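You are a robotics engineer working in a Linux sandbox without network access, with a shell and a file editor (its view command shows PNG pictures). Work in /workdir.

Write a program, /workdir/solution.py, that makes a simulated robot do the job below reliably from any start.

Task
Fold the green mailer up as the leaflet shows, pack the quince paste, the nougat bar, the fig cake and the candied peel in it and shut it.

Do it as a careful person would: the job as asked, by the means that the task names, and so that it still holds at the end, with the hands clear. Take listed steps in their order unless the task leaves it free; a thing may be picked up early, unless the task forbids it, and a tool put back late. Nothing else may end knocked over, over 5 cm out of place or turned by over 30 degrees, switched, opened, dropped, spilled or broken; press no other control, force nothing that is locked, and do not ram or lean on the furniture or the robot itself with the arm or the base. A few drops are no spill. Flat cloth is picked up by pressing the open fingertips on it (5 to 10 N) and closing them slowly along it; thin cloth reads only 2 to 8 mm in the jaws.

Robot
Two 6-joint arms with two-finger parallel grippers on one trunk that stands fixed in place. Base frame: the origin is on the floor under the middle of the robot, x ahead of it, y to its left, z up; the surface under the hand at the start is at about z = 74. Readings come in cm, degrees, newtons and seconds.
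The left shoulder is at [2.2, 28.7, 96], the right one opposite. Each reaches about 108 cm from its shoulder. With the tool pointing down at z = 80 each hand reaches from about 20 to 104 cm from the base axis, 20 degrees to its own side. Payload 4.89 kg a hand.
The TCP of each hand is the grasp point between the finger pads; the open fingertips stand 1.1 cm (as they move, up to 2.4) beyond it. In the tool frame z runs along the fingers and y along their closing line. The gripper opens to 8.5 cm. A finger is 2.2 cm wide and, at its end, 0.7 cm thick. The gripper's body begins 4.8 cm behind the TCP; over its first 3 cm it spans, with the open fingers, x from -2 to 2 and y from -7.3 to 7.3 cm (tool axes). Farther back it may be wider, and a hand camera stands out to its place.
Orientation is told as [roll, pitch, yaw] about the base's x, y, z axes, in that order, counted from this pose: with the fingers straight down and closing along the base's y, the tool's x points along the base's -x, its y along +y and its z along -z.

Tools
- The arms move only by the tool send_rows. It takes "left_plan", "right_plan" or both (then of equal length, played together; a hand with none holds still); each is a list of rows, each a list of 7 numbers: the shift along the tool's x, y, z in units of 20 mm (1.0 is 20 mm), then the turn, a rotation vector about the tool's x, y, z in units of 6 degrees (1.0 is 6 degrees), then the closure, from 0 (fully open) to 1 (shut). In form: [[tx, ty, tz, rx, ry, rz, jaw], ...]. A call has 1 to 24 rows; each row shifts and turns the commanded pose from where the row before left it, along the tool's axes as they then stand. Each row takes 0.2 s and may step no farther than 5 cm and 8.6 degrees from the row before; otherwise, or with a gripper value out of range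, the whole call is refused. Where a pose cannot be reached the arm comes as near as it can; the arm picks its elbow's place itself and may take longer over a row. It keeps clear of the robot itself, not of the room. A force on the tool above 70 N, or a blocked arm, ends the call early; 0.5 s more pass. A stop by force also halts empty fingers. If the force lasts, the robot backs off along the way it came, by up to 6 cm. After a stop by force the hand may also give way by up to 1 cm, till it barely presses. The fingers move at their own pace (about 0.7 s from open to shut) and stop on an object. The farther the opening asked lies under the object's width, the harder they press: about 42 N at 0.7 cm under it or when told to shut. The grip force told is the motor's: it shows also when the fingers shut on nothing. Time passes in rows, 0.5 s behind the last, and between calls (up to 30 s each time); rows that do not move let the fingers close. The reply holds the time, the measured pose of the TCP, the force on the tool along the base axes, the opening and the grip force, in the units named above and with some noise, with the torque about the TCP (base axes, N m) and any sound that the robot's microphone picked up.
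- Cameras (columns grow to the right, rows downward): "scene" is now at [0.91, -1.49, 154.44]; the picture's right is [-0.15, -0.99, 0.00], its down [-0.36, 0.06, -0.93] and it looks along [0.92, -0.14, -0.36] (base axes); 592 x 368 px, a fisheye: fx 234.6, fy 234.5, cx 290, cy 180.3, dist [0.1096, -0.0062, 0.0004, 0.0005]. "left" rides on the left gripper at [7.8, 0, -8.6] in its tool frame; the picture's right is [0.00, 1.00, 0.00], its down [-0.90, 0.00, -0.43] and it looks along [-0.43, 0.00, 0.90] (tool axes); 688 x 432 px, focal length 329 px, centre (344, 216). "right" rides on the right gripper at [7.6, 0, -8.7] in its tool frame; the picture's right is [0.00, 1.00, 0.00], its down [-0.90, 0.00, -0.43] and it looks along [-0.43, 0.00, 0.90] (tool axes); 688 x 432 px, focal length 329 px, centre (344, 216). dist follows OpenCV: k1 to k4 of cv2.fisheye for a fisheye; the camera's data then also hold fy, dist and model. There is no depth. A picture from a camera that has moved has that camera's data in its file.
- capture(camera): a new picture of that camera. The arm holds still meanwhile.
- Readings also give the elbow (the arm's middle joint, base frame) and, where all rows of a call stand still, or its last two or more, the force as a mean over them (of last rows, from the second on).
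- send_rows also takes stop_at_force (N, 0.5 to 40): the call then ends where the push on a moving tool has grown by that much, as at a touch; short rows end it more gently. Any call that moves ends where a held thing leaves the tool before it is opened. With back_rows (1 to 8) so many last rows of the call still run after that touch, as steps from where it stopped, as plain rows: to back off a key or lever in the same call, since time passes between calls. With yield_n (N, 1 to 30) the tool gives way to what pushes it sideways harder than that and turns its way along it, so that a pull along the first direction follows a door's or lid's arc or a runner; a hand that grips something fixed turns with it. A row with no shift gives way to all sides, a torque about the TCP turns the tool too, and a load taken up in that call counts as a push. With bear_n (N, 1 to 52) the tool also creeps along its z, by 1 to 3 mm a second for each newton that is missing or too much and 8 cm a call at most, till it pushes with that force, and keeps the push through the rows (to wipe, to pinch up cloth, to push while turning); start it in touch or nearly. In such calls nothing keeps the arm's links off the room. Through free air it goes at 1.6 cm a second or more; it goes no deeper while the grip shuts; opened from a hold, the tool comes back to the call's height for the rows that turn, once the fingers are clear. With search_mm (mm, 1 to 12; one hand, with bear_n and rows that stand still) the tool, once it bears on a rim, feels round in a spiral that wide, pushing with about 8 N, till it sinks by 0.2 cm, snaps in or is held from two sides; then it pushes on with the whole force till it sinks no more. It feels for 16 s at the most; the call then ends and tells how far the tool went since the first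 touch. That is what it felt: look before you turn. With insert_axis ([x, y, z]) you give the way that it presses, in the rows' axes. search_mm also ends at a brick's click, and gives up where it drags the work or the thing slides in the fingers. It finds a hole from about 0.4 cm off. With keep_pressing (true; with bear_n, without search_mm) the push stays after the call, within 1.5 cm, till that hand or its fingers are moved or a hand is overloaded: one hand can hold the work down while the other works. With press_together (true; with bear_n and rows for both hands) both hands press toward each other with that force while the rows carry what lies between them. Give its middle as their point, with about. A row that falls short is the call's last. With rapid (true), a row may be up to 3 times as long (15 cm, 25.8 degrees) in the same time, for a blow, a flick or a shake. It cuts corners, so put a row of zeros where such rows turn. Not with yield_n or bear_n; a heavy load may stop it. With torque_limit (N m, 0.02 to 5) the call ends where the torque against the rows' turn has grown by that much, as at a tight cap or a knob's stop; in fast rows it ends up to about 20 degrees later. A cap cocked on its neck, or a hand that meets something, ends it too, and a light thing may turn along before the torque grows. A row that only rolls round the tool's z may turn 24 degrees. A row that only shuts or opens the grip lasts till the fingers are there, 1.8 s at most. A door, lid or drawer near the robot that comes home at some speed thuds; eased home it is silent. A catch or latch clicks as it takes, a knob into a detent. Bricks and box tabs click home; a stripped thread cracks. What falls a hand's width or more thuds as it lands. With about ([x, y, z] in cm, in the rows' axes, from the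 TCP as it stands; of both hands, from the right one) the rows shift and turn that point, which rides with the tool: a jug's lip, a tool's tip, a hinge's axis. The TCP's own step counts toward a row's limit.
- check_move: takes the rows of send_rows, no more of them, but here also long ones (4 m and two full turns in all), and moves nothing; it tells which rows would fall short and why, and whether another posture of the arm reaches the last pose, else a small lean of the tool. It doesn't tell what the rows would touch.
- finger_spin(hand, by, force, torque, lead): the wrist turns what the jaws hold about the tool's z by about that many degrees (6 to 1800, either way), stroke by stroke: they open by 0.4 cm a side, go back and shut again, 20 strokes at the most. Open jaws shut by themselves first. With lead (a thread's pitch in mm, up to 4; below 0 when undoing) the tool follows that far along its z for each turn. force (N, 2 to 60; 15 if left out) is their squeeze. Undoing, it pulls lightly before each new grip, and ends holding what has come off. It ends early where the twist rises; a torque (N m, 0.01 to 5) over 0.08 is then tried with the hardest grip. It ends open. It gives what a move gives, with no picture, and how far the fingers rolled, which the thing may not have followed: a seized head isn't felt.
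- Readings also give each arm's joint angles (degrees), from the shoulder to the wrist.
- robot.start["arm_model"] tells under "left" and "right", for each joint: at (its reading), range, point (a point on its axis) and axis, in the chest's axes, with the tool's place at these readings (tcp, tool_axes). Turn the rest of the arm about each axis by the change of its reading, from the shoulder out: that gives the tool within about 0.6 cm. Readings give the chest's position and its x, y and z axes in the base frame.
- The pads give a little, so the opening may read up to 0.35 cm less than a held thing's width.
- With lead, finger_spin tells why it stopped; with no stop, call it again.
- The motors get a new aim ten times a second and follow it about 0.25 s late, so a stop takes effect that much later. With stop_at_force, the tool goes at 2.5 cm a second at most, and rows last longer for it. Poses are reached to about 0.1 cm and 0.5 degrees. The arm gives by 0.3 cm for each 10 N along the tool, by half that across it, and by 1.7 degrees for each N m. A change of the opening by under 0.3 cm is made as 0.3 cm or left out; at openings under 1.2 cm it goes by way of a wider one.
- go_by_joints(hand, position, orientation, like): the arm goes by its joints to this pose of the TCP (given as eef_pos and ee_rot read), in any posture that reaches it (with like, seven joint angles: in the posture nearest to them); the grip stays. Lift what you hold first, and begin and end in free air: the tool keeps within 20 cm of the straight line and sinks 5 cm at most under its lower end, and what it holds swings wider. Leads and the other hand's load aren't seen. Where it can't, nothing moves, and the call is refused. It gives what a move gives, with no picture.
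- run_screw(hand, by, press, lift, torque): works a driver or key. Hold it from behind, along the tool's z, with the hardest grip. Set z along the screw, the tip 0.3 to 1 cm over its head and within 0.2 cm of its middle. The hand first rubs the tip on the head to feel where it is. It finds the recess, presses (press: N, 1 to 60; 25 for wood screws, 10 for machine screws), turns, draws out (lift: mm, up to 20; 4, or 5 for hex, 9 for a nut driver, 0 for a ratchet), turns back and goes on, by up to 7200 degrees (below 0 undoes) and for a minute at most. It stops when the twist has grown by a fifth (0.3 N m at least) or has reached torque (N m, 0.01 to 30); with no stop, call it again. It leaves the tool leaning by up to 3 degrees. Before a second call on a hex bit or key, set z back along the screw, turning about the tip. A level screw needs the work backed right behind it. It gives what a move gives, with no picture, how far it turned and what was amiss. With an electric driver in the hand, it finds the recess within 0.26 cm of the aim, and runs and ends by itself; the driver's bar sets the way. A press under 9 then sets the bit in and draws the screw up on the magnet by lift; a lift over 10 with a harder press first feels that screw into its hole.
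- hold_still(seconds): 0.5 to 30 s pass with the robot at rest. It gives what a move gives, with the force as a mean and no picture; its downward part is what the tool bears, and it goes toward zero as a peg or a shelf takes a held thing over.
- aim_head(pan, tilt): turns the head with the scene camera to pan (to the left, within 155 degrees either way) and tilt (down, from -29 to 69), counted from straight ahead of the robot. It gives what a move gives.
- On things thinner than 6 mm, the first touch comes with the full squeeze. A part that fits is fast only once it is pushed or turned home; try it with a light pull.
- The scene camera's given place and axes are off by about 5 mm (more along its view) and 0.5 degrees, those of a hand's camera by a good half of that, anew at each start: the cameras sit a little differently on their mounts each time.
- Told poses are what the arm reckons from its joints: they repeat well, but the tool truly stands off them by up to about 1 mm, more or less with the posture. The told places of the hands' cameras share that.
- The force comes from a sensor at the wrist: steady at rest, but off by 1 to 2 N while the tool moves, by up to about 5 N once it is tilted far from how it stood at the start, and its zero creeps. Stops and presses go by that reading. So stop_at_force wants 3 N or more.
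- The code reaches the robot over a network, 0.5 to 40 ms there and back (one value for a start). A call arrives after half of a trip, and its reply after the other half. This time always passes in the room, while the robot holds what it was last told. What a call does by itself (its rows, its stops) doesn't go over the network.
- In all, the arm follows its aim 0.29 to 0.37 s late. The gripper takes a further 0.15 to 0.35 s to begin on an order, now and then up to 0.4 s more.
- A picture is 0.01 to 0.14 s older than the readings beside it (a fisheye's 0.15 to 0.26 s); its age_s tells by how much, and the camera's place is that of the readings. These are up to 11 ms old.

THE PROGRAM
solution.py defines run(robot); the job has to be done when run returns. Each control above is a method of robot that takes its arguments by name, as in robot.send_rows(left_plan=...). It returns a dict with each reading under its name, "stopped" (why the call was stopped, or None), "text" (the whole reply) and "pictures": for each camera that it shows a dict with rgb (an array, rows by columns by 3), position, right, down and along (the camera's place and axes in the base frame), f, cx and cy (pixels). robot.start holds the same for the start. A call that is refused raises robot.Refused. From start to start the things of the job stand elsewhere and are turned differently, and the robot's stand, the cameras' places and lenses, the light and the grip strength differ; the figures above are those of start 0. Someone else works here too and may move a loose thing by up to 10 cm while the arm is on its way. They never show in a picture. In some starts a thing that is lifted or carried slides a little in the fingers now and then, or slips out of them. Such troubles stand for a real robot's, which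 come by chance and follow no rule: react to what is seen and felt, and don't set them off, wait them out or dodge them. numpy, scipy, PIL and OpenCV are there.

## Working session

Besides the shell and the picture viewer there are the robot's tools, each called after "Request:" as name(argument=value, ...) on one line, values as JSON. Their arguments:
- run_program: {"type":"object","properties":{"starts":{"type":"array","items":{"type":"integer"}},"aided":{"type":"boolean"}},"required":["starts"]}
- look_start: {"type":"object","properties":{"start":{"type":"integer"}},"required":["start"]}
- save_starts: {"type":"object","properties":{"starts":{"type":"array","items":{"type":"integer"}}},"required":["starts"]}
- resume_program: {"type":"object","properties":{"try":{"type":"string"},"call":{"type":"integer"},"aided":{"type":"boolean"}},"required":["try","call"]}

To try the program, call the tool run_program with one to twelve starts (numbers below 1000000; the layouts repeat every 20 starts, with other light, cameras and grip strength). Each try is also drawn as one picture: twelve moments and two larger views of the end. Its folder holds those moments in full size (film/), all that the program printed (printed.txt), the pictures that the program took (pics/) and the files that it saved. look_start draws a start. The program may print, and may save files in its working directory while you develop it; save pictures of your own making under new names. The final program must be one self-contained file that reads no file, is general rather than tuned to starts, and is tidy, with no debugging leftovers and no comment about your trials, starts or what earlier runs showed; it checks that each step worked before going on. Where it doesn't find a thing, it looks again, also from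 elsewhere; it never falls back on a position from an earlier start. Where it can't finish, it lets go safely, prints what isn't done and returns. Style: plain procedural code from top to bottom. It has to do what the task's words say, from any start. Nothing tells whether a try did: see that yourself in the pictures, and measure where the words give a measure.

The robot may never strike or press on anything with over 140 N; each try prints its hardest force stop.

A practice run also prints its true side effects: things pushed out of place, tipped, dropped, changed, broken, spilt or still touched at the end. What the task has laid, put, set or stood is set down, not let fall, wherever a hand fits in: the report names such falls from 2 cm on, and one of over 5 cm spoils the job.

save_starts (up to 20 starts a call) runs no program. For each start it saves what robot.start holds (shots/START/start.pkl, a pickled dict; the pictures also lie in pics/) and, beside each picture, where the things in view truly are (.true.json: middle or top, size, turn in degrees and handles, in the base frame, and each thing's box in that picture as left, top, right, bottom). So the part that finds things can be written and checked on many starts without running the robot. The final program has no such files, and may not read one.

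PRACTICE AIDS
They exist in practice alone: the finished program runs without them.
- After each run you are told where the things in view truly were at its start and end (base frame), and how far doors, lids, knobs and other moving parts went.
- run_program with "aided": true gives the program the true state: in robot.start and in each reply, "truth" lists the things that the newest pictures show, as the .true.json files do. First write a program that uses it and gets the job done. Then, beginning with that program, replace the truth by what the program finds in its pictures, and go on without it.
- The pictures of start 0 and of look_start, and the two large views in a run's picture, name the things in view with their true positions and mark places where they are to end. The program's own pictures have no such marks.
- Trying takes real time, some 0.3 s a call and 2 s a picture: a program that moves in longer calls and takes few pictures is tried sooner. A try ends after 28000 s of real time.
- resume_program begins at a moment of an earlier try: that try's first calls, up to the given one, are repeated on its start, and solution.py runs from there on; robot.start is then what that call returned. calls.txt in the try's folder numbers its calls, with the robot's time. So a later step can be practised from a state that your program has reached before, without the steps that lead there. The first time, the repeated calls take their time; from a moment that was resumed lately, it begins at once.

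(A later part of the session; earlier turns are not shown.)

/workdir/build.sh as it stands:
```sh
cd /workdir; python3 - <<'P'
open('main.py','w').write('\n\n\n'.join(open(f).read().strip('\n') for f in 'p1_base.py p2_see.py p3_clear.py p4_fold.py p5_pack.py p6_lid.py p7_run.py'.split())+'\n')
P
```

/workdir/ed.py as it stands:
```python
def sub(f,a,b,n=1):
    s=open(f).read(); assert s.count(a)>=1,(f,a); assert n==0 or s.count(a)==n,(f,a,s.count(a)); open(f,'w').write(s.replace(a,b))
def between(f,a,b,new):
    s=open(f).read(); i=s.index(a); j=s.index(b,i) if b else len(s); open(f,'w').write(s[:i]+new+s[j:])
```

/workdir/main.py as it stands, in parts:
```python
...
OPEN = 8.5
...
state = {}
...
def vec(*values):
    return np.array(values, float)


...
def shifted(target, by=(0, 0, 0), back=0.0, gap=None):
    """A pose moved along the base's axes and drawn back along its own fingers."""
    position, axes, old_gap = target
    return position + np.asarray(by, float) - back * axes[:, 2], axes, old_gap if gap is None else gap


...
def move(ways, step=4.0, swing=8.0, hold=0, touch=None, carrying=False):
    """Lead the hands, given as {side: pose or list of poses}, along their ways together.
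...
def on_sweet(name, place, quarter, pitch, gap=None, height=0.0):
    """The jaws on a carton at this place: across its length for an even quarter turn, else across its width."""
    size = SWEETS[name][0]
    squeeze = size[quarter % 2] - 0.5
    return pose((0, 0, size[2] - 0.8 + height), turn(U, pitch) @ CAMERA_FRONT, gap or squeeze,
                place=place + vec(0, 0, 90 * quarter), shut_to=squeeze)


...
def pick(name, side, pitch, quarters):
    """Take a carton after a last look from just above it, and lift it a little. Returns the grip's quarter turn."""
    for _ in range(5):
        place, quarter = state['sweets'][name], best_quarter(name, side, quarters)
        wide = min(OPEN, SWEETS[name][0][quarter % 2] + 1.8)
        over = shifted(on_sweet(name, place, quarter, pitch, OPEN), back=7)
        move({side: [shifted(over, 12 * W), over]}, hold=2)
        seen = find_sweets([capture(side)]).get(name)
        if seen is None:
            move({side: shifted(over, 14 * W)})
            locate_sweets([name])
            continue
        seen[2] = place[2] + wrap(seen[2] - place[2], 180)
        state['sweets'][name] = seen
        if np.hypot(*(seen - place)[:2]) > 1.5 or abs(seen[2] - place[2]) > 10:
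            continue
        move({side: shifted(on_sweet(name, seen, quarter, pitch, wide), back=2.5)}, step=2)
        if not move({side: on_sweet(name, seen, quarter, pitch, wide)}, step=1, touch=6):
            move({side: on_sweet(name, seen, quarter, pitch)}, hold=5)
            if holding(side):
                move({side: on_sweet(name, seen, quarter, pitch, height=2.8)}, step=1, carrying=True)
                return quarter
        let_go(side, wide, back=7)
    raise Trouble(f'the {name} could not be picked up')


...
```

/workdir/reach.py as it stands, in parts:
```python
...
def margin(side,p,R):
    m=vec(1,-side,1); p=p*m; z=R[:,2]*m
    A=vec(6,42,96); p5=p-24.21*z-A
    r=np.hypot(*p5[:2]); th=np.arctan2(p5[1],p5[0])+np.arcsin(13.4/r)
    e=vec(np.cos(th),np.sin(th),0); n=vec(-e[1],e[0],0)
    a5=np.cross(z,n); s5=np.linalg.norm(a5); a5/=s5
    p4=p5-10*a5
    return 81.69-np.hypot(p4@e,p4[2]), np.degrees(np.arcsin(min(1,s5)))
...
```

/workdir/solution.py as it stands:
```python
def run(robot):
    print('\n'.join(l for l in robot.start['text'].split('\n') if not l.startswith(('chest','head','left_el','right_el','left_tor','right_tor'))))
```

```bash
cd /workdir && python - <<'EOF'
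from ed import *
sub('p3_clear.py',"""        move({side: [shifted(over, 12 * W), over]}, hold=2)
""","""        # By way of the middle of the wrist's range, so that it never turns the wrong way round.
        square = shifted(on_sweet(name, vec(*place[:2], -90), 0, pitch, OPEN), back=7)
        move({side: [shifted(square, 12 * W), shifted(over, 12 * W), over]}, hold=2)
""")
EOF
sh build.sh; diff main_v6.py main.py; cat > r3.py <<'EOF'
exec(open('reach.py').read().split("if __name__")[0])
state['place']=vec(60,0,-90)
for x,y in ((95,-26),(99.5,-35),(103,-35),(90,-10),(95,-55),(88,-62),(82,-58),(42,-30),(45,-10)):
    print(x,y,[round(float(margin(1,*shifted(on_sweet('fig cake',vec(x,y,-90),0,p,OPEN),12*W,back=7)[:2])[0]),1) for p in (10,20,25)])
EOF
python r3.py; cp main.py solution.py; cp main.py main_v7.py
```

```text
543c543,545
<         move({side: [shifted(over, 12 * W), over]}, hold=2)
---
>         # By way of the middle of the wrist's range, so that it never turns the wrong way round.
>         square = shifted(on_sweet(name, vec(*place[:2], -90), 0, pitch, OPEN), back=7)
>         move({side: [shifted(square, 12 * W), shifted(over, 12 * W), over]}, hold=2)
95 -26 [4.6, 10.4, 13.2]
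99.5 -35 [1.5, 7.3, 10.1]
103 -35 [-1.9, 3.9, 6.7]
90 -10 [4.9, 10.3, 12.9]
95 -55 [5.1, 11.0, 13.8]
88 -62 [10.4, 16.2, 18.9]
82 -58 [16.9, 22.8, 25.6]
42 -30 [52.1, 57.9, 60.9]
45 -10 [40.9, 45.6, 47.8]
```

Request:
run_program(starts=[600,602,603,604,605,606,607,608,609,610,611,613])

```text
start 600: the program ran to its end; ended at 824 s after 371 calls; force stops 0; side effects: none; picture: runs/092_start600/film.png
truly, at the start (base frame, cm): green mailer middle [77.8, -14.6, 74.1], turned -36.0 degrees; quince paste middle [95.0, 26.1, 74.9], turned 106.0 degrees; green mailer inside top [78.0, -14.2, 74.3], turned -36.0 degrees; nougat bar middle [67.8, 10.9, 74.8], turned -150.0 degrees; fig cake middle [65.7, -35.8, 74.9], turned 165.0 degrees; candied peel middle [99.5, -34.8, 74.8], turned 132.0 degrees; green mailer left inner wall middle [62.4, -3.2, 74.1], turned to 0.0 degrees (shut 90.0, open 0.0); green mailer front wall middle [72.8, -21.4, 74.1], turned to 0.0 degrees (shut 90.0, open 0.0); green mailer left back ear middle [73.1, -0.7, 74.1], turned to 0.0 degrees (shut 90.0, open 0.0); green mailer left lid wing middle [79.2, 5.6, 74.1], turned to 0.0 degrees (shut 90.0, open 0.0); green mailer left wall top middle [64.9, -5.1, 74.1], turned to 0.0 degrees (shut 90.0, open 0.0); green mailer right front ear middle [82.5, -28.4, 74.1], turned to -0.0 degrees (shut 90.0, open 0.0); green mailer left outer wall middle [67.5, -7.0, 74.1], turned to -0.0 degrees (shut 90.0, open 0.0); green mailer left front ear middle [63.2, -14.2, 74.1], turned to -0.0 degrees (shut 90.0, open 0.0); green mailer right outer wall middle [88.1, -22.1, 74.1], turned to -0.0 degrees (shut 90.0, open 0.0); green mailer right wall top middle [90.7, -24.0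, 74.1], turned to 0.0 degrees (shut 90.0, open 0.0)
truly, at the end (base frame, cm): green mailer right wall top middle [66.4, -9.5, 80.0], turned to 89.1 degrees (shut 90.0, open 0.0); green mailer left wall top middle [64.8, 9.5, 80.0], turned to 88.9 degrees (shut 90.0, open 0.0); green mailer right lid wing middle [66.3, -8.5, 77.6], turned to 93.1 degrees (shut 90.0, open 0.0); green mailer left lid wing middle [64.9, 8.6, 77.6], turned to 91.6 degrees (shut 90.0, open 0.0); green mailer right outer wall middle [66.4, -9.8, 77.1], turned to 89.5 degrees (shut 90.0, open 0.0); green mailer left outer wall middle [64.8, 9.8, 77.1], turned to 89.5 degrees (shut 90.0, open 0.0); green mailer right inner wall middle [66.3, -9.1, 77.1], turned to 90.2 degrees (shut 90.0, open 0.0); green mailer left inner wall middle [64.8, 9.1, 77.1], turned to 90.4 degrees (shut 90.0, open 0.0); green mailer lid middle [65.6, 0.0, 79.7], turned to 91.1 degrees (shut 90.0, open 0.0); green mailer front wall middle [59.9, -0.5, 77.0], turned to 89.1 degrees (shut 90.0, open 0.0); green mailer tuck flap middle [60.2, -0.4, 76.9], turned to 88.5 degrees (shut 90.0, open 0.0); green mailer back wall middle [71.1, 0.5, 77.1], turned to 91.3 degrees (shut 90.0, open 0.0)
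truly, parts that move: green mailer left inner wall turns from 90 (shut) to 0 (open) degrees: 0 at the start, 0 to 109.2 on the way, 90.4 at the end; green mailer front wall turns from 90 (shut) to 0 (open) degrees: 0 at the start, 0 to 143.6 on the way, 89.1 at the end; green mailer left back ear turns from 90 (shut) to 0 (open) degrees: 0 at the start, -47.5 to 143.3 on the way, 89.5 at the end; green mailer left lid wing turns from 90 (shut) to 0 (open) degrees: 0 at the start, 0 to 155.6 on the way, 91.6 at the end; green mailer left wall top turns from 90 (shut) to 0 (open) degrees: 0 at the start, -0.6 to 96.7 on the way, 88.9 at the end; green mailer right front ear turns from 90 (shut) to 0 (open) degrees: -0 at the start, -20.3 to 148.8 on the way, 89.5 at the end; green mailer left outer wall turns from 90 (shut) to 0 (open) degrees: -0 at the start, -0 to 90.4 on the way, 89.5 at the end; green mailer left front ear turns from 90 (shut) to 0 (open) degrees: -0 at the start, -20.3 to 146.3 on the way, 89.5 at the end
The mailer is folded, packed and shut.

start 602: the program ran to its end; ended at 800 s after 357 calls; force stops 0; side effects: none; picture: runs/092_start602/film.png
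truly, at the start (base frame, cm): green mailer middle [66.0, -10.1, 74.1], turned -91.0 degrees; quince paste middle [71.8, 21.7, 74.9], turned 14.0 degrees; green mailer inside top [66.4, -10.1, 74.3], turned -91.0 degrees; nougat bar middle [87.4, 9.5, 74.8], turned -157.0 degrees; fig cake middle [55.8, -45.0, 74.9], turned -163.0 degrees; candied peel middle [66.6, -39.1, 74.8], turned -16.0 degrees; green mailer left inner wall middle [66.3, 9.1, 74.1], turned to 0.0 degrees (shut 90.0, open 0.0); green mailer left wall top middle [66.3, 5.9, 74.1], turned to 0.0 degrees (shut 90.0, open 0.0); green mailer right front ear middle [57.4, -21.9, 74.1], turned to -0.0 degrees (shut 90.0, open 0.0); green mailer right inner wall middle [65.8, -29.2, 74.1], turned to 0.0 degrees (shut 90.0, open 0.0); green mailer left front ear middle [57.8, 2.0, 74.1], turned to -0.0 degrees (shut 90.0, open 0.0); green mailer left outer wall middle [66.2, 2.7, 74.1], turned to -0.0 degrees (shut 90.0, open 0.0); green mailer right wall top middle [65.8, -26.0, 74.1], turned to 0.0 degrees (shut 90.0, open 0.0); green mailer right outer wall middle [65.9, -22.8, 74.1], turned to -0.0 degrees (shut 90.0, open 0.0); green mailer left back ear middle [74.6, 1.8, 74.1], turned to 0.0 degrees (shut 90.0, open 0.0); green mailer right back ear middle [74.3, -22.2, 74.1], turned to 0.0 degrees (shut 90.0, open 0.0)
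truly, at the end (base frame, cm): green mailer left wall top middle [57.3, 9.4, 80.0], turned to 90.0 degrees (shut 90.0, open 0.0); green mailer right wall top middle [58.3, -9.6, 80.0], turned to 88.9 degrees (shut 90.0, open 0.0); green mailer left lid wing middle [57.4, 8.6, 77.6], turned to 91.8 degrees (shut 90.0, open 0.0); green mailer right lid wing middle [58.3, -8.7, 77.6], turned to 92.6 degrees (shut 90.0, open 0.0); green mailer left outer wall middle [57.3, 9.8, 77.1], turned to 89.5 degrees (shut 90.0, open 0.0); green mailer right outer wall middle [58.4, -9.9, 77.1], turned to 89.5 degrees (shut 90.0, open 0.0); green mailer left inner wall middle [57.3, 9.1, 77.1], turned to 89.3 degrees (shut 90.0, open 0.0); green mailer right inner wall middle [58.3, -9.2, 77.1], turned to 90.4 degrees (shut 90.0, open 0.0); green mailer lid middle [57.9, -0.1, 79.7], turned to 91.2 degrees (shut 90.0, open 0.0); green mailer front wall middle [52.1, -0.4, 77.0], turned to 89.2 degrees (shut 90.0, open 0.0); green mailer tuck flap middle [52.4, -0.4, 76.9], turned to 88.4 degrees (shut 90.0, open 0.0); green mailer back wall middle [63.4, 0.2, 77.1], turned to 91.2 degrees (shut 90.0, open 0.0)
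truly, parts that move: green mailer left inner wall turns from 90 (shut) to 0 (open) degrees: 0 at the start, 0 to 110.8 on the way, 89.3 at the end; green mailer left wall top turns from 90 (shut) to 0 (open) degrees: 0 at the start, -0.7 to 94.5 on the way, 90 at the end; green mailer right front ear turns from 90 (shut) to 0 (open) degrees: -0 at the start, -19.2 to 147.7 on the way, 89.5 at the end; green mailer right inner wall turns from 90 (shut) to 0 (open) degrees: 0 at the start, 0 to 110.2 on the way, 90.4 at the end; green mailer left front ear turns from 90 (shut) to 0 (open) degrees: -0 at the start, -19.2 to 146.5 on the way, 89.5 at the end; green mailer left outer wall turns from 90 (shut) to 0 (open) degrees: -0 at the start, -0.1 to 90.4 on the way, 89.5 at the end; green mailer right wall top turns from 90 (shut) to 0 (open) degrees: 0 at the start, 0 to 99.5 on the way, 88.9 at the end; green mailer right outer wall turns from 90 (shut) to 0 (open) degrees: -0 at the start, -0 to 90.4 on the way, 89.5 at the end
The mailer is folded, packed and shut.

start 603: the program ran to its end; ended at 797 s after 358 calls; force stops 0; side effects: none; picture: runs/092_start603/film.png
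truly, at the start (base frame, cm): green mailer middle [70.7, -9.6, 74.1], turned -98.0 degrees; quince paste middle [75.2, 21.1, 74.9], turned 39.0 degrees; green mailer inside top [71.1, -9.6, 74.3], turned -98.0 degrees; nougat bar middle [63.7, 29.6, 74.8], turned -138.0 degrees; fig cake middle [59.0, -34.9, 74.9], turned -1.0 degrees; candied peel middle [71.8, -39.4, 74.8], turned 150.0 degrees; green mailer right inner wall middle [67.9, -28.5, 74.1], turned to 0.0 degrees (shut 90.0, open 0.0); green mailer left front ear middle [64.1, 3.5, 74.1], turned to -0.0 degrees (shut 90.0, open 0.0); green mailer right wall top middle [68.3, -25.4, 74.1], turned to 0.0 degrees (shut 90.0, open 0.0); green mailer right front ear middle [60.6, -20.2, 74.1], turned to -0.0 degrees (shut 90.0, open 0.0); green mailer right outer wall middle [68.8, -22.2, 74.1], turned to -0.0 degrees (shut 90.0, open 0.0); green mailer left inner wall middle [73.5, 9.4, 74.1], turned to 0.0 degrees (shut 90.0, open 0.0); green mailer left wall top middle [73.1, 6.2, 74.1], turned to 0.0 degrees (shut 90.0, open 0.0); green mailer left outer wall middle [72.6, 3.0, 74.1], turned to -0.0 degrees (shut 90.0, open 0.0); green mailer front wall middle [62.3, -8.3, 74.1], turned to 0.0 degrees (shut 90.0, open 0.0); green mailer right back ear middle [77.3, -22.7, 74.1], turned to 0.0 degrees (shut 90.0, open 0.0)
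truly, at the end (base frame, cm): green mailer middle [64.0, -0.1, 74.1], turned -92.0 degrees; green mailer left wall top middle [64.4, 9.4, 80.0], turned to 86.5 degrees (shut 90.0, open 0.0); green mailer right wall top middle [63.7, -9.6, 80.0], turned to 87.4 degrees (shut 90.0, open 0.0); green mailer right lid wing middle [63.7, -8.7, 77.6], turned to 91.7 degrees (shut 90.0, open 0.0); green mailer left lid wing middle [64.4, 8.5, 77.6], turned to 93.6 degrees (shut 90.0, open 0.0); green mailer left outer wall middle [64.4, 9.8, 77.1], turned to 89.5 degrees (shut 90.0, open 0.0); green mailer right outer wall middle [63.7, -9.9, 77.1], turned to 89.5 degrees (shut 90.0, open 0.0); green mailer left inner wall middle [64.4, 9.1, 77.1], turned to 92.7 degrees (shut 90.0, open 0.0); green mailer right inner wall middle [63.7, -9.2, 77.1], turned to 91.9 degrees (shut 90.0, open 0.0); green mailer lid middle [64.1, -0.1, 79.7], turned to 91.2 degrees (shut 90.0, open 0.0); green mailer front wall middle [58.4, 0.1, 77.0], turned to 89.2 degrees (shut 90.0, open 0.0); green mailer tuck flap middle [58.7, 0.1, 76.9], turned to 88.3 degrees (shut 90.0, open 0.0); green mailer back wall middle [69.6, -0.3, 77.1], turned to 91.2 degrees (shut 90.0, open 0.0)
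truly, parts that move: green mailer right inner wall turns from 90 (shut) to 0 (open) degrees: 0 at the start, 0 to 109.8 on the way, 91.9 at the end; green mailer left front ear turns from 90 (shut) to 0 (open) degrees: -0 at the start, -21 to 147.8 on the way, 89.5 at the end; green mailer right wall top turns from 90 (shut) to 0 (open) degrees: 0 at the start, 0 to 99.3 on the way, 87.4 at the end; green mailer right front ear turns from 90 (shut) to 0 (open) degrees: -0 at the start, -21 to 149.4 on the way, 89.5 at the end; green mailer right outer wall turns from 90 (shut) to 0 (open) degrees: -0 at the start, -0 to 90.4 on the way, 89.5 at the end; green mailer left inner wall turns from 90 (shut) to 0 (open) degrees: 0 at the start, 0 to 110.5 on the way, 92.7 at the end; green mailer left wall top turns from 90 (shut) to 0 (open) degrees: 0 at the start, -0.7 to 91.4 on the way, 86.5 at the end; green mailer left outer wall turns from 90 (shut) to 0 (open) degrees: -0 at the start, -0 to 90.4 on the way, 89.5 at the end
The mailer is folded, packed and shut.

start 604: the program ran to its end; ended at 835 s after 380 calls; force stops 1, the hardest at 70 N; side effects: none; picture: runs/092_start604/film.png
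truly, at the start (base frame, cm): green mailer middle [54.4, -8.0, 74.1], turned -87.0 degrees; quince paste middle [74.0, 30.1, 74.9], turned -173.0 degrees; green mailer inside top [54.8, -8.0, 74.3], turned -87.0 degrees; nougat bar middle [69.8, 16.0, 74.8], turned 44.0 degrees; fig cake middle [83.1, -26.7, 74.9], turned 17.0 degrees; candied peel middle [55.7, -36.5, 74.8], turned 34.0 degrees; green mailer left inner wall middle [53.4, 11.1, 74.1], turned to 0.0 degrees (shut 90.0, open 0.0); green mailer left wall top middle [53.5, 7.9, 74.1], turned to 0.0 degrees (shut 90.0, open 0.0); green mailer right inner wall middle [55.4, -27.2, 74.1], turned to 0.0 degrees (shut 90.0, open 0.0); green mailer left outer wall middle [53.7, 4.7, 74.1], turned to -0.0 degrees (shut 90.0, open 0.0); green mailer right wall top middle [55.2, -24.0, 74.1], turned to 0.0 degrees (shut 90.0, open 0.0); green mailer left front ear middle [45.3, 3.5, 74.1], turned to -0.0 degrees (shut 90.0, open 0.0); green mailer left back ear middle [62.1, 4.4, 74.1], turned to 0.0 degrees (shut 90.0, open 0.0); green mailer right back ear middle [63.4, -19.5, 74.1], turned to 0.0 degrees (shut 90.0, open 0.0); green mailer right outer wall middle [55.1, -20.8, 74.1], turned to -0.0 degrees (shut 90.0, open 0.0); green mailer right lid wing middle [72.0, -17.9, 74.1], turned to 0.0 degrees (shut 90.0, open 0.0)
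truly, at the end (base frame, cm): green mailer left wall top middle [54.0, 9.6, 79.9], turned to 92.6 degrees (shut 90.0, open 0.0); green mailer right wall top middle [55.2, -9.4, 80.0], turned to 89.6 degrees (shut 90.0, open 0.0); green mailer left lid wing middle [54.1, 8.7, 77.6], turned to 92.7 degrees (shut 90.0, open 0.0); green mailer right lid wing middle [55.2, -8.5, 77.6], turned to 91.9 degrees (shut 90.0, open 0.0); green mailer left outer wall middle [54.0, 10.0, 77.1], turned to 89.5 degrees (shut 90.0, open 0.0); green mailer right outer wall middle [55.2, -9.7, 77.1], turned to 89.5 degrees (shut 90.0, open 0.0); green mailer left inner wall middle [54.0, 9.3, 77.1], turned to 86.7 degrees (shut 90.0, open 0.0); green mailer right inner wall middle [55.2, -9.0, 77.1], turned to 89.7 degrees (shut 90.0, open 0.0); green mailer lid middle [54.6, 0.1, 79.7], turned to 91.1 degrees (shut 90.0, open 0.0); green mailer front wall middle [48.9, -0.2, 77.0], turned to 89.1 degrees (shut 90.0, open 0.0); green mailer tuck flap middle [49.2, -0.2, 76.9], turned to 88.5 degrees (shut 90.0, open 0.0); green mailer back wall middle [60.2, 0.5, 77.1], turned to 91.3 degrees (shut 90.0, open 0.0)
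truly, parts that move: green mailer left inner wall turns from 90 (shut) to 0 (open) degrees: 0 at the start, -0.2 to 110.6 on the way, 86.7 at the end; green mailer left wall top turns from 90 (shut) to 0 (open) degrees: 0 at the start, -0.7 to 97.4 on the way, 92.6 at the end; green mailer right inner wall turns from 90 (shut) to 0 (open) degrees: 0 at the start, 0 to 109.1 on the way, 89.7 at the end; green mailer left outer wall turns from 90 (shut) to 0 (open) degrees: -0 at the start, -0.1 to 90.4 on the way, 89.5 at the end; green mailer right wall top turns from 90 (shut) to 0 (open) degrees: 0 at the start, 0 to 99.5 on the way, 89.6 at the end; green mailer left front ear turns from 90 (shut) to 0 (open) degrees: -0 at the start, -18.6 to 146.8 on the way, 89.5 at the end; green mailer left back ear turns from 90 (shut) to 0 (open) degrees: 0 at the start, -55.3 to 147.9 on the way, 89.5 at the end; green mailer right back ear turns from 90 (shut) to 0 (open) degrees: 0 at the start, -55.3 to 146.9 on the way, 89.5 at the end
Backing off: stopped in row 2 (right hand): the force on the tool passed its limit at 70 N (the readings are from after the stop); the commanded pose is now the measured one
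The mailer is folded, packed and shut.

start 605: the program ran to its end; ended at 853 s after 397 calls; force stops 0; side effects: none; picture: runs/092_start605/film.png
truly, at the start (base frame, cm): green mailer middle [57.8, -10.8, 74.1], turned -82.0 degrees; quince paste middle [76.1, 16.1, 74.9], turned -89.0 degrees; green mailer inside top [58.2, -10.8, 74.3], turned -82.0 degrees; nougat bar middle [64.8, 33.1, 74.8], turned -113.0 degrees; fig cake middle [74.1, -36.9, 74.9], turned -157.0 degrees; candied peel middle [75.7, -26.2, 74.8], turned -18.0 degrees; green mailer right wall top middle [59.9, -26.7, 74.1], turned to 0.0 degrees (shut 90.0, open 0.0); green mailer right outer wall middle [59.5, -23.5, 74.1], turned to -0.0 degrees (shut 90.0, open 0.0); green mailer right inner wall middle [60.4, -29.8, 74.1], turned to 0.0 degrees (shut 90.0, open 0.0); green mailer right front ear middle [51.1, -23.9, 74.1], turned to -0.0 degrees (shut 90.0, open 0.0); green mailer right back ear middle [67.7, -21.6, 74.1], turned to 0.0 degrees (shut 90.0, open 0.0); green mailer left inner wall middle [55.2, 8.1, 74.1], turned to 0.0 degrees (shut 90.0, open 0.0); green mailer left back ear middle [64.5, 2.2, 74.1], turned to 0.0 degrees (shut 90.0, open 0.0); green mailer left lid wing middle [73.2, 2.2, 74.1], turned to 0.0 degrees (shut 90.0, open 0.0); green mailer left wall top middle [55.6, 5.0, 74.1], turned to 0.0 degrees (shut 90.0, open 0.0); green mailer left outer wall middle [56.0, 1.8, 74.1], turned to -0.0 degrees (shut 90.0, open 0.0)
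truly, at the end (base frame, cm): green mailer left wall top middle [56.1, 9.2, 80.0], turned to 85.7 degrees (shut 90.0, open 0.0); green mailer right wall top middle [55.8, -9.9, 80.0], turned to 86.3 degrees (shut 90.0, open 0.0); green mailer left lid wing middle [56.1, 8.2, 77.6], turned to 93.2 degrees (shut 90.0, open 0.0); green mailer right lid wing middle [55.8, -9.0, 77.6], turned to 92.0 degrees (shut 90.0, open 0.0); green mailer left outer wall middle [56.1, 9.5, 77.1], turned to 89.5 degrees (shut 90.0, open 0.0); green mailer right outer wall middle [55.8, -10.2, 77.1], turned to 89.5 degrees (shut 90.0, open 0.0); green mailer left inner wall middle [56.1, 8.8, 77.2], turned to 93.6 degrees (shut 90.0, open 0.0); green mailer right inner wall middle [55.8, -9.5, 77.1], turned to 92.9 degrees (shut 90.0, open 0.0); green mailer lid middle [56.0, -0.3, 79.7], turned to 91.2 degrees (shut 90.0, open 0.0); green mailer front wall middle [50.2, -0.3, 77.0], turned to 89.2 degrees (shut 90.0, open 0.0); green mailer tuck flap middle [50.5, -0.3, 76.9], turned to 88.4 degrees (shut 90.0, open 0.0); green mailer back wall middle [61.5, -0.4, 77.1], turned to 91.2 degrees (shut 90.0, open 0.0)
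truly, parts that move: green mailer right wall top turns from 90 (shut) to 0 (open) degrees: 0 at the start, 0 to 98.7 on the way, 86.3 at the end; green mailer right outer wall turns from 90 (shut) to 0 (open) degrees: -0 at the start, -0 to 90.4 on the way, 89.5 at the end; green mailer right inner wall turns from 90 (shut) to 0 (open) degrees: 0 at the start, 0 to 109.5 on the way, 92.9 at the end; green mailer right front ear turns from 90 (shut) to 0 (open) degrees: -0 at the start, -23.1 to 148.2 on the way, 89.5 at the end; green mailer right back ear turns from 90 (shut) to 0 (open) degrees: 0 at the start, -52.8 to 145.5 on the way, 89.5 at the end; green mailer left inner wall turns from 90 (shut) to 0 (open) degrees: 0 at the start, 0 to 110.9 on the way, 93.6 at the end; green mailer left back ear turns from 90 (shut) to 0 (open) degrees: 0 at the start, -52.8 to 147.3 on the way, 89.5 at the end; green mailer left lid wing turns from 90 (shut) to 0 (open) degrees: 0 at the start, 0 to 158.2 on the way, 93.2 at the end
Backing off: stopped in row 9 (right hand): the held thing left the tool; the commanded pose is now the measured one
The mailer is folded, packed and shut.

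start 606: the program ran to its end; ended at 797 s after 371 calls; force stops 0; side effects: none; picture: runs/092_start606/film.png
truly, at the start (base frame, cm): green mailer middle [57.0, 0.5, 74.1], turned -111.0 degrees; quince paste middle [62.9, 36.0, 74.9], turned 55.0 degrees; green mailer inside top [57.3, 0.4, 74.3], turned -111.0 degrees; nougat bar middle [87.6, 29.7, 74.8], turned -152.0 degrees; fig cake middle [49.9, -27.2, 74.9], turned -69.0 degrees; candied peel middle [68.0, -28.1, 74.8], turned -7.0 degrees; green mailer left inner wall middle [63.8, 18.4, 74.1], turned to 0.0 degrees (shut 90.0, open 0.0); green mailer left wall top middle [62.7, 15.5, 74.1], turned to 0.0 degrees (shut 90.0, open 0.0); green mailer left outer wall middle [61.5, 12.4, 74.1], turned to -0.0 degrees (shut 90.0, open 0.0); green mailer left back ear middle [69.1, 8.7, 74.1], turned to 0.0 degrees (shut 90.0, open 0.0); green mailer right wall top middle [51.3, -14.4, 74.1], turned to 0.0 degrees (shut 90.0, open 0.0); green mailer right inner wall middle [50.2, -17.4, 74.1], turned to 0.0 degrees (shut 90.0, open 0.0); green mailer right outer wall middle [52.4, -11.4, 74.1], turned to -0.0 degrees (shut 90.0, open 0.0); green mailer right back ear middle [60.6, -13.7, 74.1], turned to 0.0 degrees (shut 90.0, open 0.0); green mailer left lid wing middle [76.7, 4.6, 74.1], turned to 0.0 degrees (shut 90.0, open 0.0); green mailer left front ear middle [53.4, 14.7, 74.1], turned to -0.0 degrees (shut 90.0, open 0.0)
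truly, at the end (base frame, cm): green mailer right wall top middle [54.9, -9.3, 79.9], turned to 92.5 degrees (shut 90.0, open 0.0); green mailer left wall top middle [55.1, 9.8, 79.9], turned to 90.9 degrees (shut 90.0, open 0.0); green mailer right lid wing middle [55.0, -8.4, 77.6], turned to 92.3 degrees (shut 90.0, open 0.0); green mailer left lid wing middle [55.1, 8.8, 77.6], turned to 92.9 degrees (shut 90.0, open 0.0); green mailer right outer wall middle [54.9, -9.6, 77.1], turned to 89.5 degrees (shut 90.0, open 0.0); green mailer left outer wall middle [55.1, 10.1, 77.1], turned to 89.5 degrees (shut 90.0, open 0.0); green mailer right inner wall middle [54.9, -8.9, 77.1], turned to 86.8 degrees (shut 90.0, open 0.0); green mailer left inner wall middle [55.1, 9.4, 77.1], turned to 88.4 degrees (shut 90.0, open 0.0); green mailer lid middle [55.1, 0.2, 79.7], turned to 91.2 degrees (shut 90.0, open 0.0); green mailer front wall middle [49.3, 0.3, 77.0], turned to 89.2 degrees (shut 90.0, open 0.0); green mailer tuck flap middle [49.6, 0.3, 76.9], turned to 88.3 degrees (shut 90.0, open 0.0); green mailer back wall middle [60.6, 0.2, 77.1], turned to 91.2 degrees (shut 90.0, open 0.0)
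truly, parts that move: green mailer left inner wall turns from 90 (shut) to 0 (open) degrees: 0 at the start, 0 to 109.2 on the way, 88.4 at the end; green mailer left wall top turns from 90 (shut) to 0 (open) degrees: 0 at the start, -0.6 to 94.2 on the way, 90.9 at the end; green mailer left outer wall turns from 90 (shut) to 0 (open) degrees: -0 at the start, -0 to 90.4 on the way, 89.5 at the end; green mailer left back ear turns from 90 (shut) to 0 (open) degrees: 0 at the start, -51.1 to 146.8 on the way, 89.5 at the end; green mailer right wall top turns from 90 (shut) to 0 (open) degrees: 0 at the start, 0 to 99.4 on the way, 92.5 at the end; green mailer right inner wall turns from 90 (shut) to 0 (open) degrees: 0 at the start, 0 to 99.8 on the way, 86.8 at the end; green mailer right outer wall turns from 90 (shut) to 0 (open) degrees: -0 at the start, -0 to 90.4 on the way, 89.5 at the end; green mailer right back ear turns from 90 (shut) to 0 (open) degrees: 0 at the start, -51.1 to 148.7 on the way, 89.5 at the end
The mailer is folded, packed and shut.

start 607: the program ran to its end; ended at 795 s after 358 calls; force stops 0; side effects: none; picture: runs/092_start607/film.png
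truly, at the start (base frame, cm): green mailer middle [76.9, 11.0, 74.1], turned -165.0 degrees; quince paste middle [62.3, 34.4, 74.9], turned 3.0 degrees; green mailer inside top [77.0, 10.6, 74.3], turned -165.0 degrees; nougat bar middle [74.3, 40.1, 74.8], turned -25.0 degrees; fig cake middle [68.5, -37.6, 74.9], turned -32.0 degrees; candied peel middle [74.1, -22.9, 74.8], turned 88.0 degrees; green mailer front wall middle [74.7, 19.2, 74.1], turned to 0.0 degrees (shut 90.0, open 0.0); green mailer right front ear middle [63.2, 16.1, 74.1], turned to -0.0 degrees (shut 90.0, open 0.0); green mailer left front ear middle [86.3, 22.2, 74.1], turned to -0.0 degrees (shut 90.0, open 0.0); green mailer right outer wall middle [64.6, 7.7, 74.1], turned to -0.0 degrees (shut 90.0, open 0.0); green mailer right wall top middle [61.4, 6.9, 74.1], turned to 0.0 degrees (shut 90.0, open 0.0); green mailer right inner wall middle [58.4, 6.1, 74.1], turned to 0.0 degrees (shut 90.0, open 0.0); green mailer right lid wing middle [70.8, -8.2, 74.1], turned to 0.0 degrees (shut 90.0, open 0.0); green mailer right back ear middle [67.5, -0.2, 74.1], turned to 0.0 degrees (shut 90.0, open 0.0); green mailer left outer wall middle [89.2, 14.3, 74.1], turned to -0.0 degrees (shut 90.0, open 0.0); green mailer left wall top middle [92.4, 15.1, 74.1], turned to 0.0 degrees (shut 90.0, open 0.0)
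truly, at the end (base frame, cm): green mailer right wall top middle [62.7, -9.5, 79.9], turned to 91.3 degrees (shut 90.0, open 0.0); green mailer left wall top middle [62.1, 9.5, 80.0], turned to 90.1 degrees (shut 90.0, open 0.0); green mailer right lid wing middle [62.7, -8.6, 77.6], turned to 92.3 degrees (shut 90.0, open 0.0); green mailer left lid wing middle [62.2, 8.6, 77.6], turned to 93.4 degrees (shut 90.0, open 0.0); green mailer right outer wall middle [62.7, -9.8, 77.1], turned to 89.5 degrees (shut 90.0, open 0.0); green mailer left outer wall middle [62.1, 9.9, 77.1], turned to 89.5 degrees (shut 90.0, open 0.0); green mailer right inner wall middle [62.7, -9.1, 77.1], turned to 88.0 degrees (shut 90.0, open 0.0); green mailer left inner wall middle [62.1, 9.1, 77.1], turned to 89.2 degrees (shut 90.0, open 0.0); green mailer lid middle [62.4, 0.0, 79.7], turned to 91.1 degrees (shut 90.0, open 0.0); green mailer front wall middle [56.7, -0.2, 77.0], turned to 89.1 degrees (shut 90.0, open 0.0); green mailer tuck flap middle [57.0, -0.2, 76.9], turned to 88.5 degrees (shut 90.0, open 0.0); green mailer back wall middle [68.0, 0.2, 77.1], turned to 91.3 degrees (shut 90.0, open 0.0)
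truly, parts that move: green mailer front wall turns from 90 (shut) to 0 (open) degrees: 0 at the start, -0.2 to 143.1 on the way, 89.1 at the end; green mailer right front ear turns from 90 (shut) to 0 (open) degrees: -0 at the start, -18.7 to 147.2 on the way, 89.5 at the end; green mailer left front ear turns from 90 (shut) to 0 (open) degrees: -0 at the start, -18.7 to 148.8 on the way, 89.5 at the end; green mailer right outer wall turns from 90 (shut) to 0 (open) degrees: -0 at the start, -0 to 90.4 on the way, 89.5 at the end; green mailer right wall top turns from 90 (shut) to 0 (open) degrees: 0 at the start, 0 to 99 on the way, 91.3 at the end; green mailer right inner wall turns from 90 (shut) to 0 (open) degrees: 0 at the start, 0 to 99.5 on the way, 88 at the end; green mailer right lid wing turns from 90 (shut) to 0 (open) degrees: 0 at the start, 0 to 156.7 on the way, 92.3 at the end; green mailer right back ear turns from 90 (shut) to 0 (open) degrees: 0 at the start, -50.2 to 144.5 on the way, 89.5 at the end
The mailer is folded, packed and shut.

start 608: the program ran to its end; ended at 838 s after 387 calls; force stops 0; side effects: none; picture: runs/092_start608/film.png
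truly, at the start (base frame, cm): green mailer middle [62.8, 10.3, 74.1], turned -115.0 degrees; quince paste middle [82.5, 41.5, 74.9], turned 51.0 degrees; green mailer inside top [63.1, 10.1, 74.3], turned -115.0 degrees; nougat bar middle [88.8, 21.8, 74.8], turned 49.0 degrees; fig cake middle [59.5, -25.9, 74.9], turned -89.0 degrees; candied peel middle [78.1, -14.7, 74.8], turned 59.0 degrees; green mailer right inner wall middle [54.8, -7.1, 74.1], turned to 0.0 degrees (shut 90.0, open 0.0); green mailer right wall top middle [56.1, -4.3, 74.1], turned to 0.0 degrees (shut 90.0, open 0.0); green mailer left inner wall middle [70.7, 27.7, 74.1], turned to 0.0 degrees (shut 90.0, open 0.0); green mailer left wall top middle [69.4, 24.8, 74.1], turned to 0.0 degrees (shut 90.0, open 0.0); green mailer left front ear middle [60.1, 24.7, 74.1], turned to -0.0 degrees (shut 90.0, open 0.0); green mailer left outer wall middle [68.1, 21.9, 74.1], turned to -0.0 degrees (shut 90.0, open 0.0); green mailer right outer wall middle [57.5, -1.3, 74.1], turned to -0.0 degrees (shut 90.0, open 0.0); green mailer right back ear middle [65.5, -4.1, 74.1], turned to 0.0 degrees (shut 90.0, open 0.0); green mailer right front ear middle [50.1, 2.9, 74.1], turned to -0.0 degrees (shut 90.0, open 0.0); green mailer left back ear middle [75.4, 17.7, 74.1], turned to 0.0 degrees (shut 90.0, open 0.0)
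truly, at the end (base frame, cm): green mailer left wall top middle [57.4, 9.3, 80.0], turned to 87.9 degrees (shut 90.0, open 0.0); green mailer right wall top middle [56.5, -9.7, 80.0], turned to 87.8 degrees (shut 90.0, open 0.0); green mailer left lid wing middle [57.4, 8.4, 77.6], turned to 92.6 degrees (shut 90.0, open 0.0); green mailer right lid wing middle [56.6, -8.8, 77.6], turned to 92.9 degrees (shut 90.0, open 0.0); green mailer left outer wall middle [57.4, 9.6, 77.1], turned to 89.5 degrees (shut 90.0, open 0.0); green mailer right outer wall middle [56.5, -10.1, 77.1], turned to 89.5 degrees (shut 90.0, open 0.0); green mailer left inner wall middle [57.4, 8.9, 77.1], turned to 91.4 degrees (shut 90.0, open 0.0); green mailer right inner wall middle [56.6, -9.4, 77.1], turned to 91.5 degrees (shut 90.0, open 0.0); green mailer lid middle [57.0, -0.2, 79.7], turned to 91.2 degrees (shut 90.0, open 0.0); green mailer front wall middle [51.3, 0.0, 77.0], turned to 89.3 degrees (shut 90.0, open 0.0); green mailer tuck flap middle [51.6, 0.0, 76.9], turned to 88.4 degrees (shut 90.0, open 0.0); green mailer back wall middle [62.6, -0.5, 77.1], turned to 91.2 degrees (shut 90.0, open 0.0)
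truly, parts that move: green mailer right inner wall turns from 90 (shut) to 0 (open) degrees: 0 at the start, 0 to 109.5 on the way, 91.5 at the end; green mailer right wall top turns from 90 (shut) to 0 (open) degrees: 0 at the start, 0 to 99.3 on the way, 87.8 at the end; green mailer left inner wall turns from 90 (shut) to 0 (open) degrees: 0 at the start, 0 to 109.5 on the way, 91.4 at the end; green mailer left wall top turns from 90 (shut) to 0 (open) degrees: 0 at the start, -0.6 to 96.6 on the way, 87.9 at the end; green mailer left front ear turns from 90 (shut) to 0 (open) degrees: -0 at the start, -19.2 to 147.4 on the way, 89.5 at the end; green mailer left outer wall turns from 90 (shut) to 0 (open) degrees: -0 at the start, -0 to 90.4 on the way, 89.5 at the end; green mailer right outer wall turns from 90 (shut) to 0 (open) degrees: -0 at the start, -0 to 90.4 on the way, 89.5 at the end; green mailer right back ear turns from 90 (shut) to 0 (open) degrees: 0 at the start, -50.1 to 144.7 on the way, 89.5 at the end
The mailer is folded, packed and shut.

start 609: the program ran to its end; ended at 825 s after 361 calls; force stops 0; side effects: none; picture: runs/092_start609/film.png
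truly, at the start (base frame, cm): green mailer middle [71.4, 10.8, 74.1], turned -35.0 degrees; quince paste middle [69.4, 40.1, 74.9], turned -168.0 degrees; green mailer inside top [71.6, 11.1, 74.3], turned -35.0 degrees; nougat bar middle [78.6, 47.9, 74.8], turned 165.0 degrees; fig cake middle [60.2, -17.9, 74.9], turned -171.0 degrees; candied peel middle [88.0, -13.4, 74.8], turned 122.0 degrees; green mailer left lid wing middle [72.1, 31.0, 74.1], turned to 0.0 degrees (shut 90.0, open 0.0); green mailer left back ear middle [66.3, 24.5, 74.1], turned to 0.0 degrees (shut 90.0, open 0.0); green mailer front wall middle [66.6, 3.8, 74.1], turned to 0.0 degrees (shut 90.0, open 0.0); green mailer left front ear middle [56.8, 10.7, 74.1], turned to -0.0 degrees (shut 90.0, open 0.0); green mailer tuck flap middle [85.6, 31.4, 74.1], turned to -0.0 degrees (shut 90.0, open 0.0); green mailer lid middle [81.0, 24.8, 74.1], turned to -0.0 degrees (shut 90.0, open 0.0); green mailer right front ear middle [76.5, -2.9, 74.1], turned to -0.0 degrees (shut 90.0, open 0.0); green mailer left inner wall middle [55.6, 21.7, 74.1], turned to 0.0 degrees (shut 90.0, open 0.0); green mailer left wall top middle [58.2, 19.9, 74.1], turned to 0.0 degrees (shut 90.0, open 0.0); green mailer left outer wall middle [60.9, 18.0, 74.1], turned to -0.0 degrees (shut 90.0, open 0.0)
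truly, at the end (base frame, cm): green mailer right wall top middle [63.5, -9.7, 79.9], turned to 92.8 degrees (shut 90.0, open 0.0); green mailer left wall top middle [62.2, 9.3, 80.0], turned to 87.7 degrees (shut 90.0, open 0.0); green mailer right lid wing middle [63.4, -8.7, 77.6], turned to 94.2 degrees (shut 90.0, open 0.0); green mailer left lid wing middle [62.3, 8.4, 77.6], turned to 92.0 degrees (shut 90.0, open 0.0); green mailer right outer wall middle [63.5, -10.1, 77.1], turned to 89.5 degrees (shut 90.0, open 0.0); green mailer left outer wall middle [62.2, 9.6, 77.1], turned to 89.5 degrees (shut 90.0, open 0.0); green mailer left inner wall middle [62.3, 8.9, 77.1], turned to 91.5 degrees (shut 90.0, open 0.0); green mailer right inner wall middle [63.5, -9.3, 77.1], turned to 86.5 degrees (shut 90.0, open 0.0); green mailer lid middle [62.9, -0.2, 79.7], turned to 91.0 degrees (shut 90.0, open 0.0); green mailer front wall middle [57.2, -0.6, 77.0], turned to 89.1 degrees (shut 90.0, open 0.0); green mailer tuck flap middle [57.5, -0.6, 76.9], turned to 88.6 degrees (shut 90.0, open 0.0); green mailer back wall middle [68.4, 0.1, 77.1], turned to 91.3 degrees (shut 90.0, open 0.0)
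truly, parts that move: green mailer left lid wing turns from 90 (shut) to 0 (open) degrees: 0 at the start, 0 to 155.9 on the way, 92 at the end; green mailer left back ear turns from 90 (shut) to 0 (open) degrees: 0 at the start, -49.3 to 143.9 on the way, 89.5 at the end; green mailer front wall turns from 90 (shut) to 0 (open) degrees: 0 at the start, 0 to 142.5 on the way, 89.1 at the end; green mailer left front ear turns from 90 (shut) to 0 (open) degrees: -0 at the start, -17.2 to 148.2 on the way, 89.5 at the end; green mailer tuck flap turns from 90 (shut) to 0 (open) degrees: -0 at the start, -2.2 to 122 on the way, 88.6 at the end; green mailer lid turns from 90 (shut) to 0 (open) degrees: -0 at the start, -38.1 to 91 on the way, 91 at the end; green mailer right front ear turns from 90 (shut) to 0 (open) degrees: -0 at the start, -17.2 to 149.1 on the way, 89.5 at the end; green mailer left inner wall turns from 90 (shut) to 0 (open) degrees: 0 at the start, 0 to 110.7 on the way, 91.5 at the end
The mailer is folded, packed and shut.

start 610: the program ran to its end; ended at 816 s after 376 calls; force stops 0; side effects: none; picture: runs/092_start610/film.png
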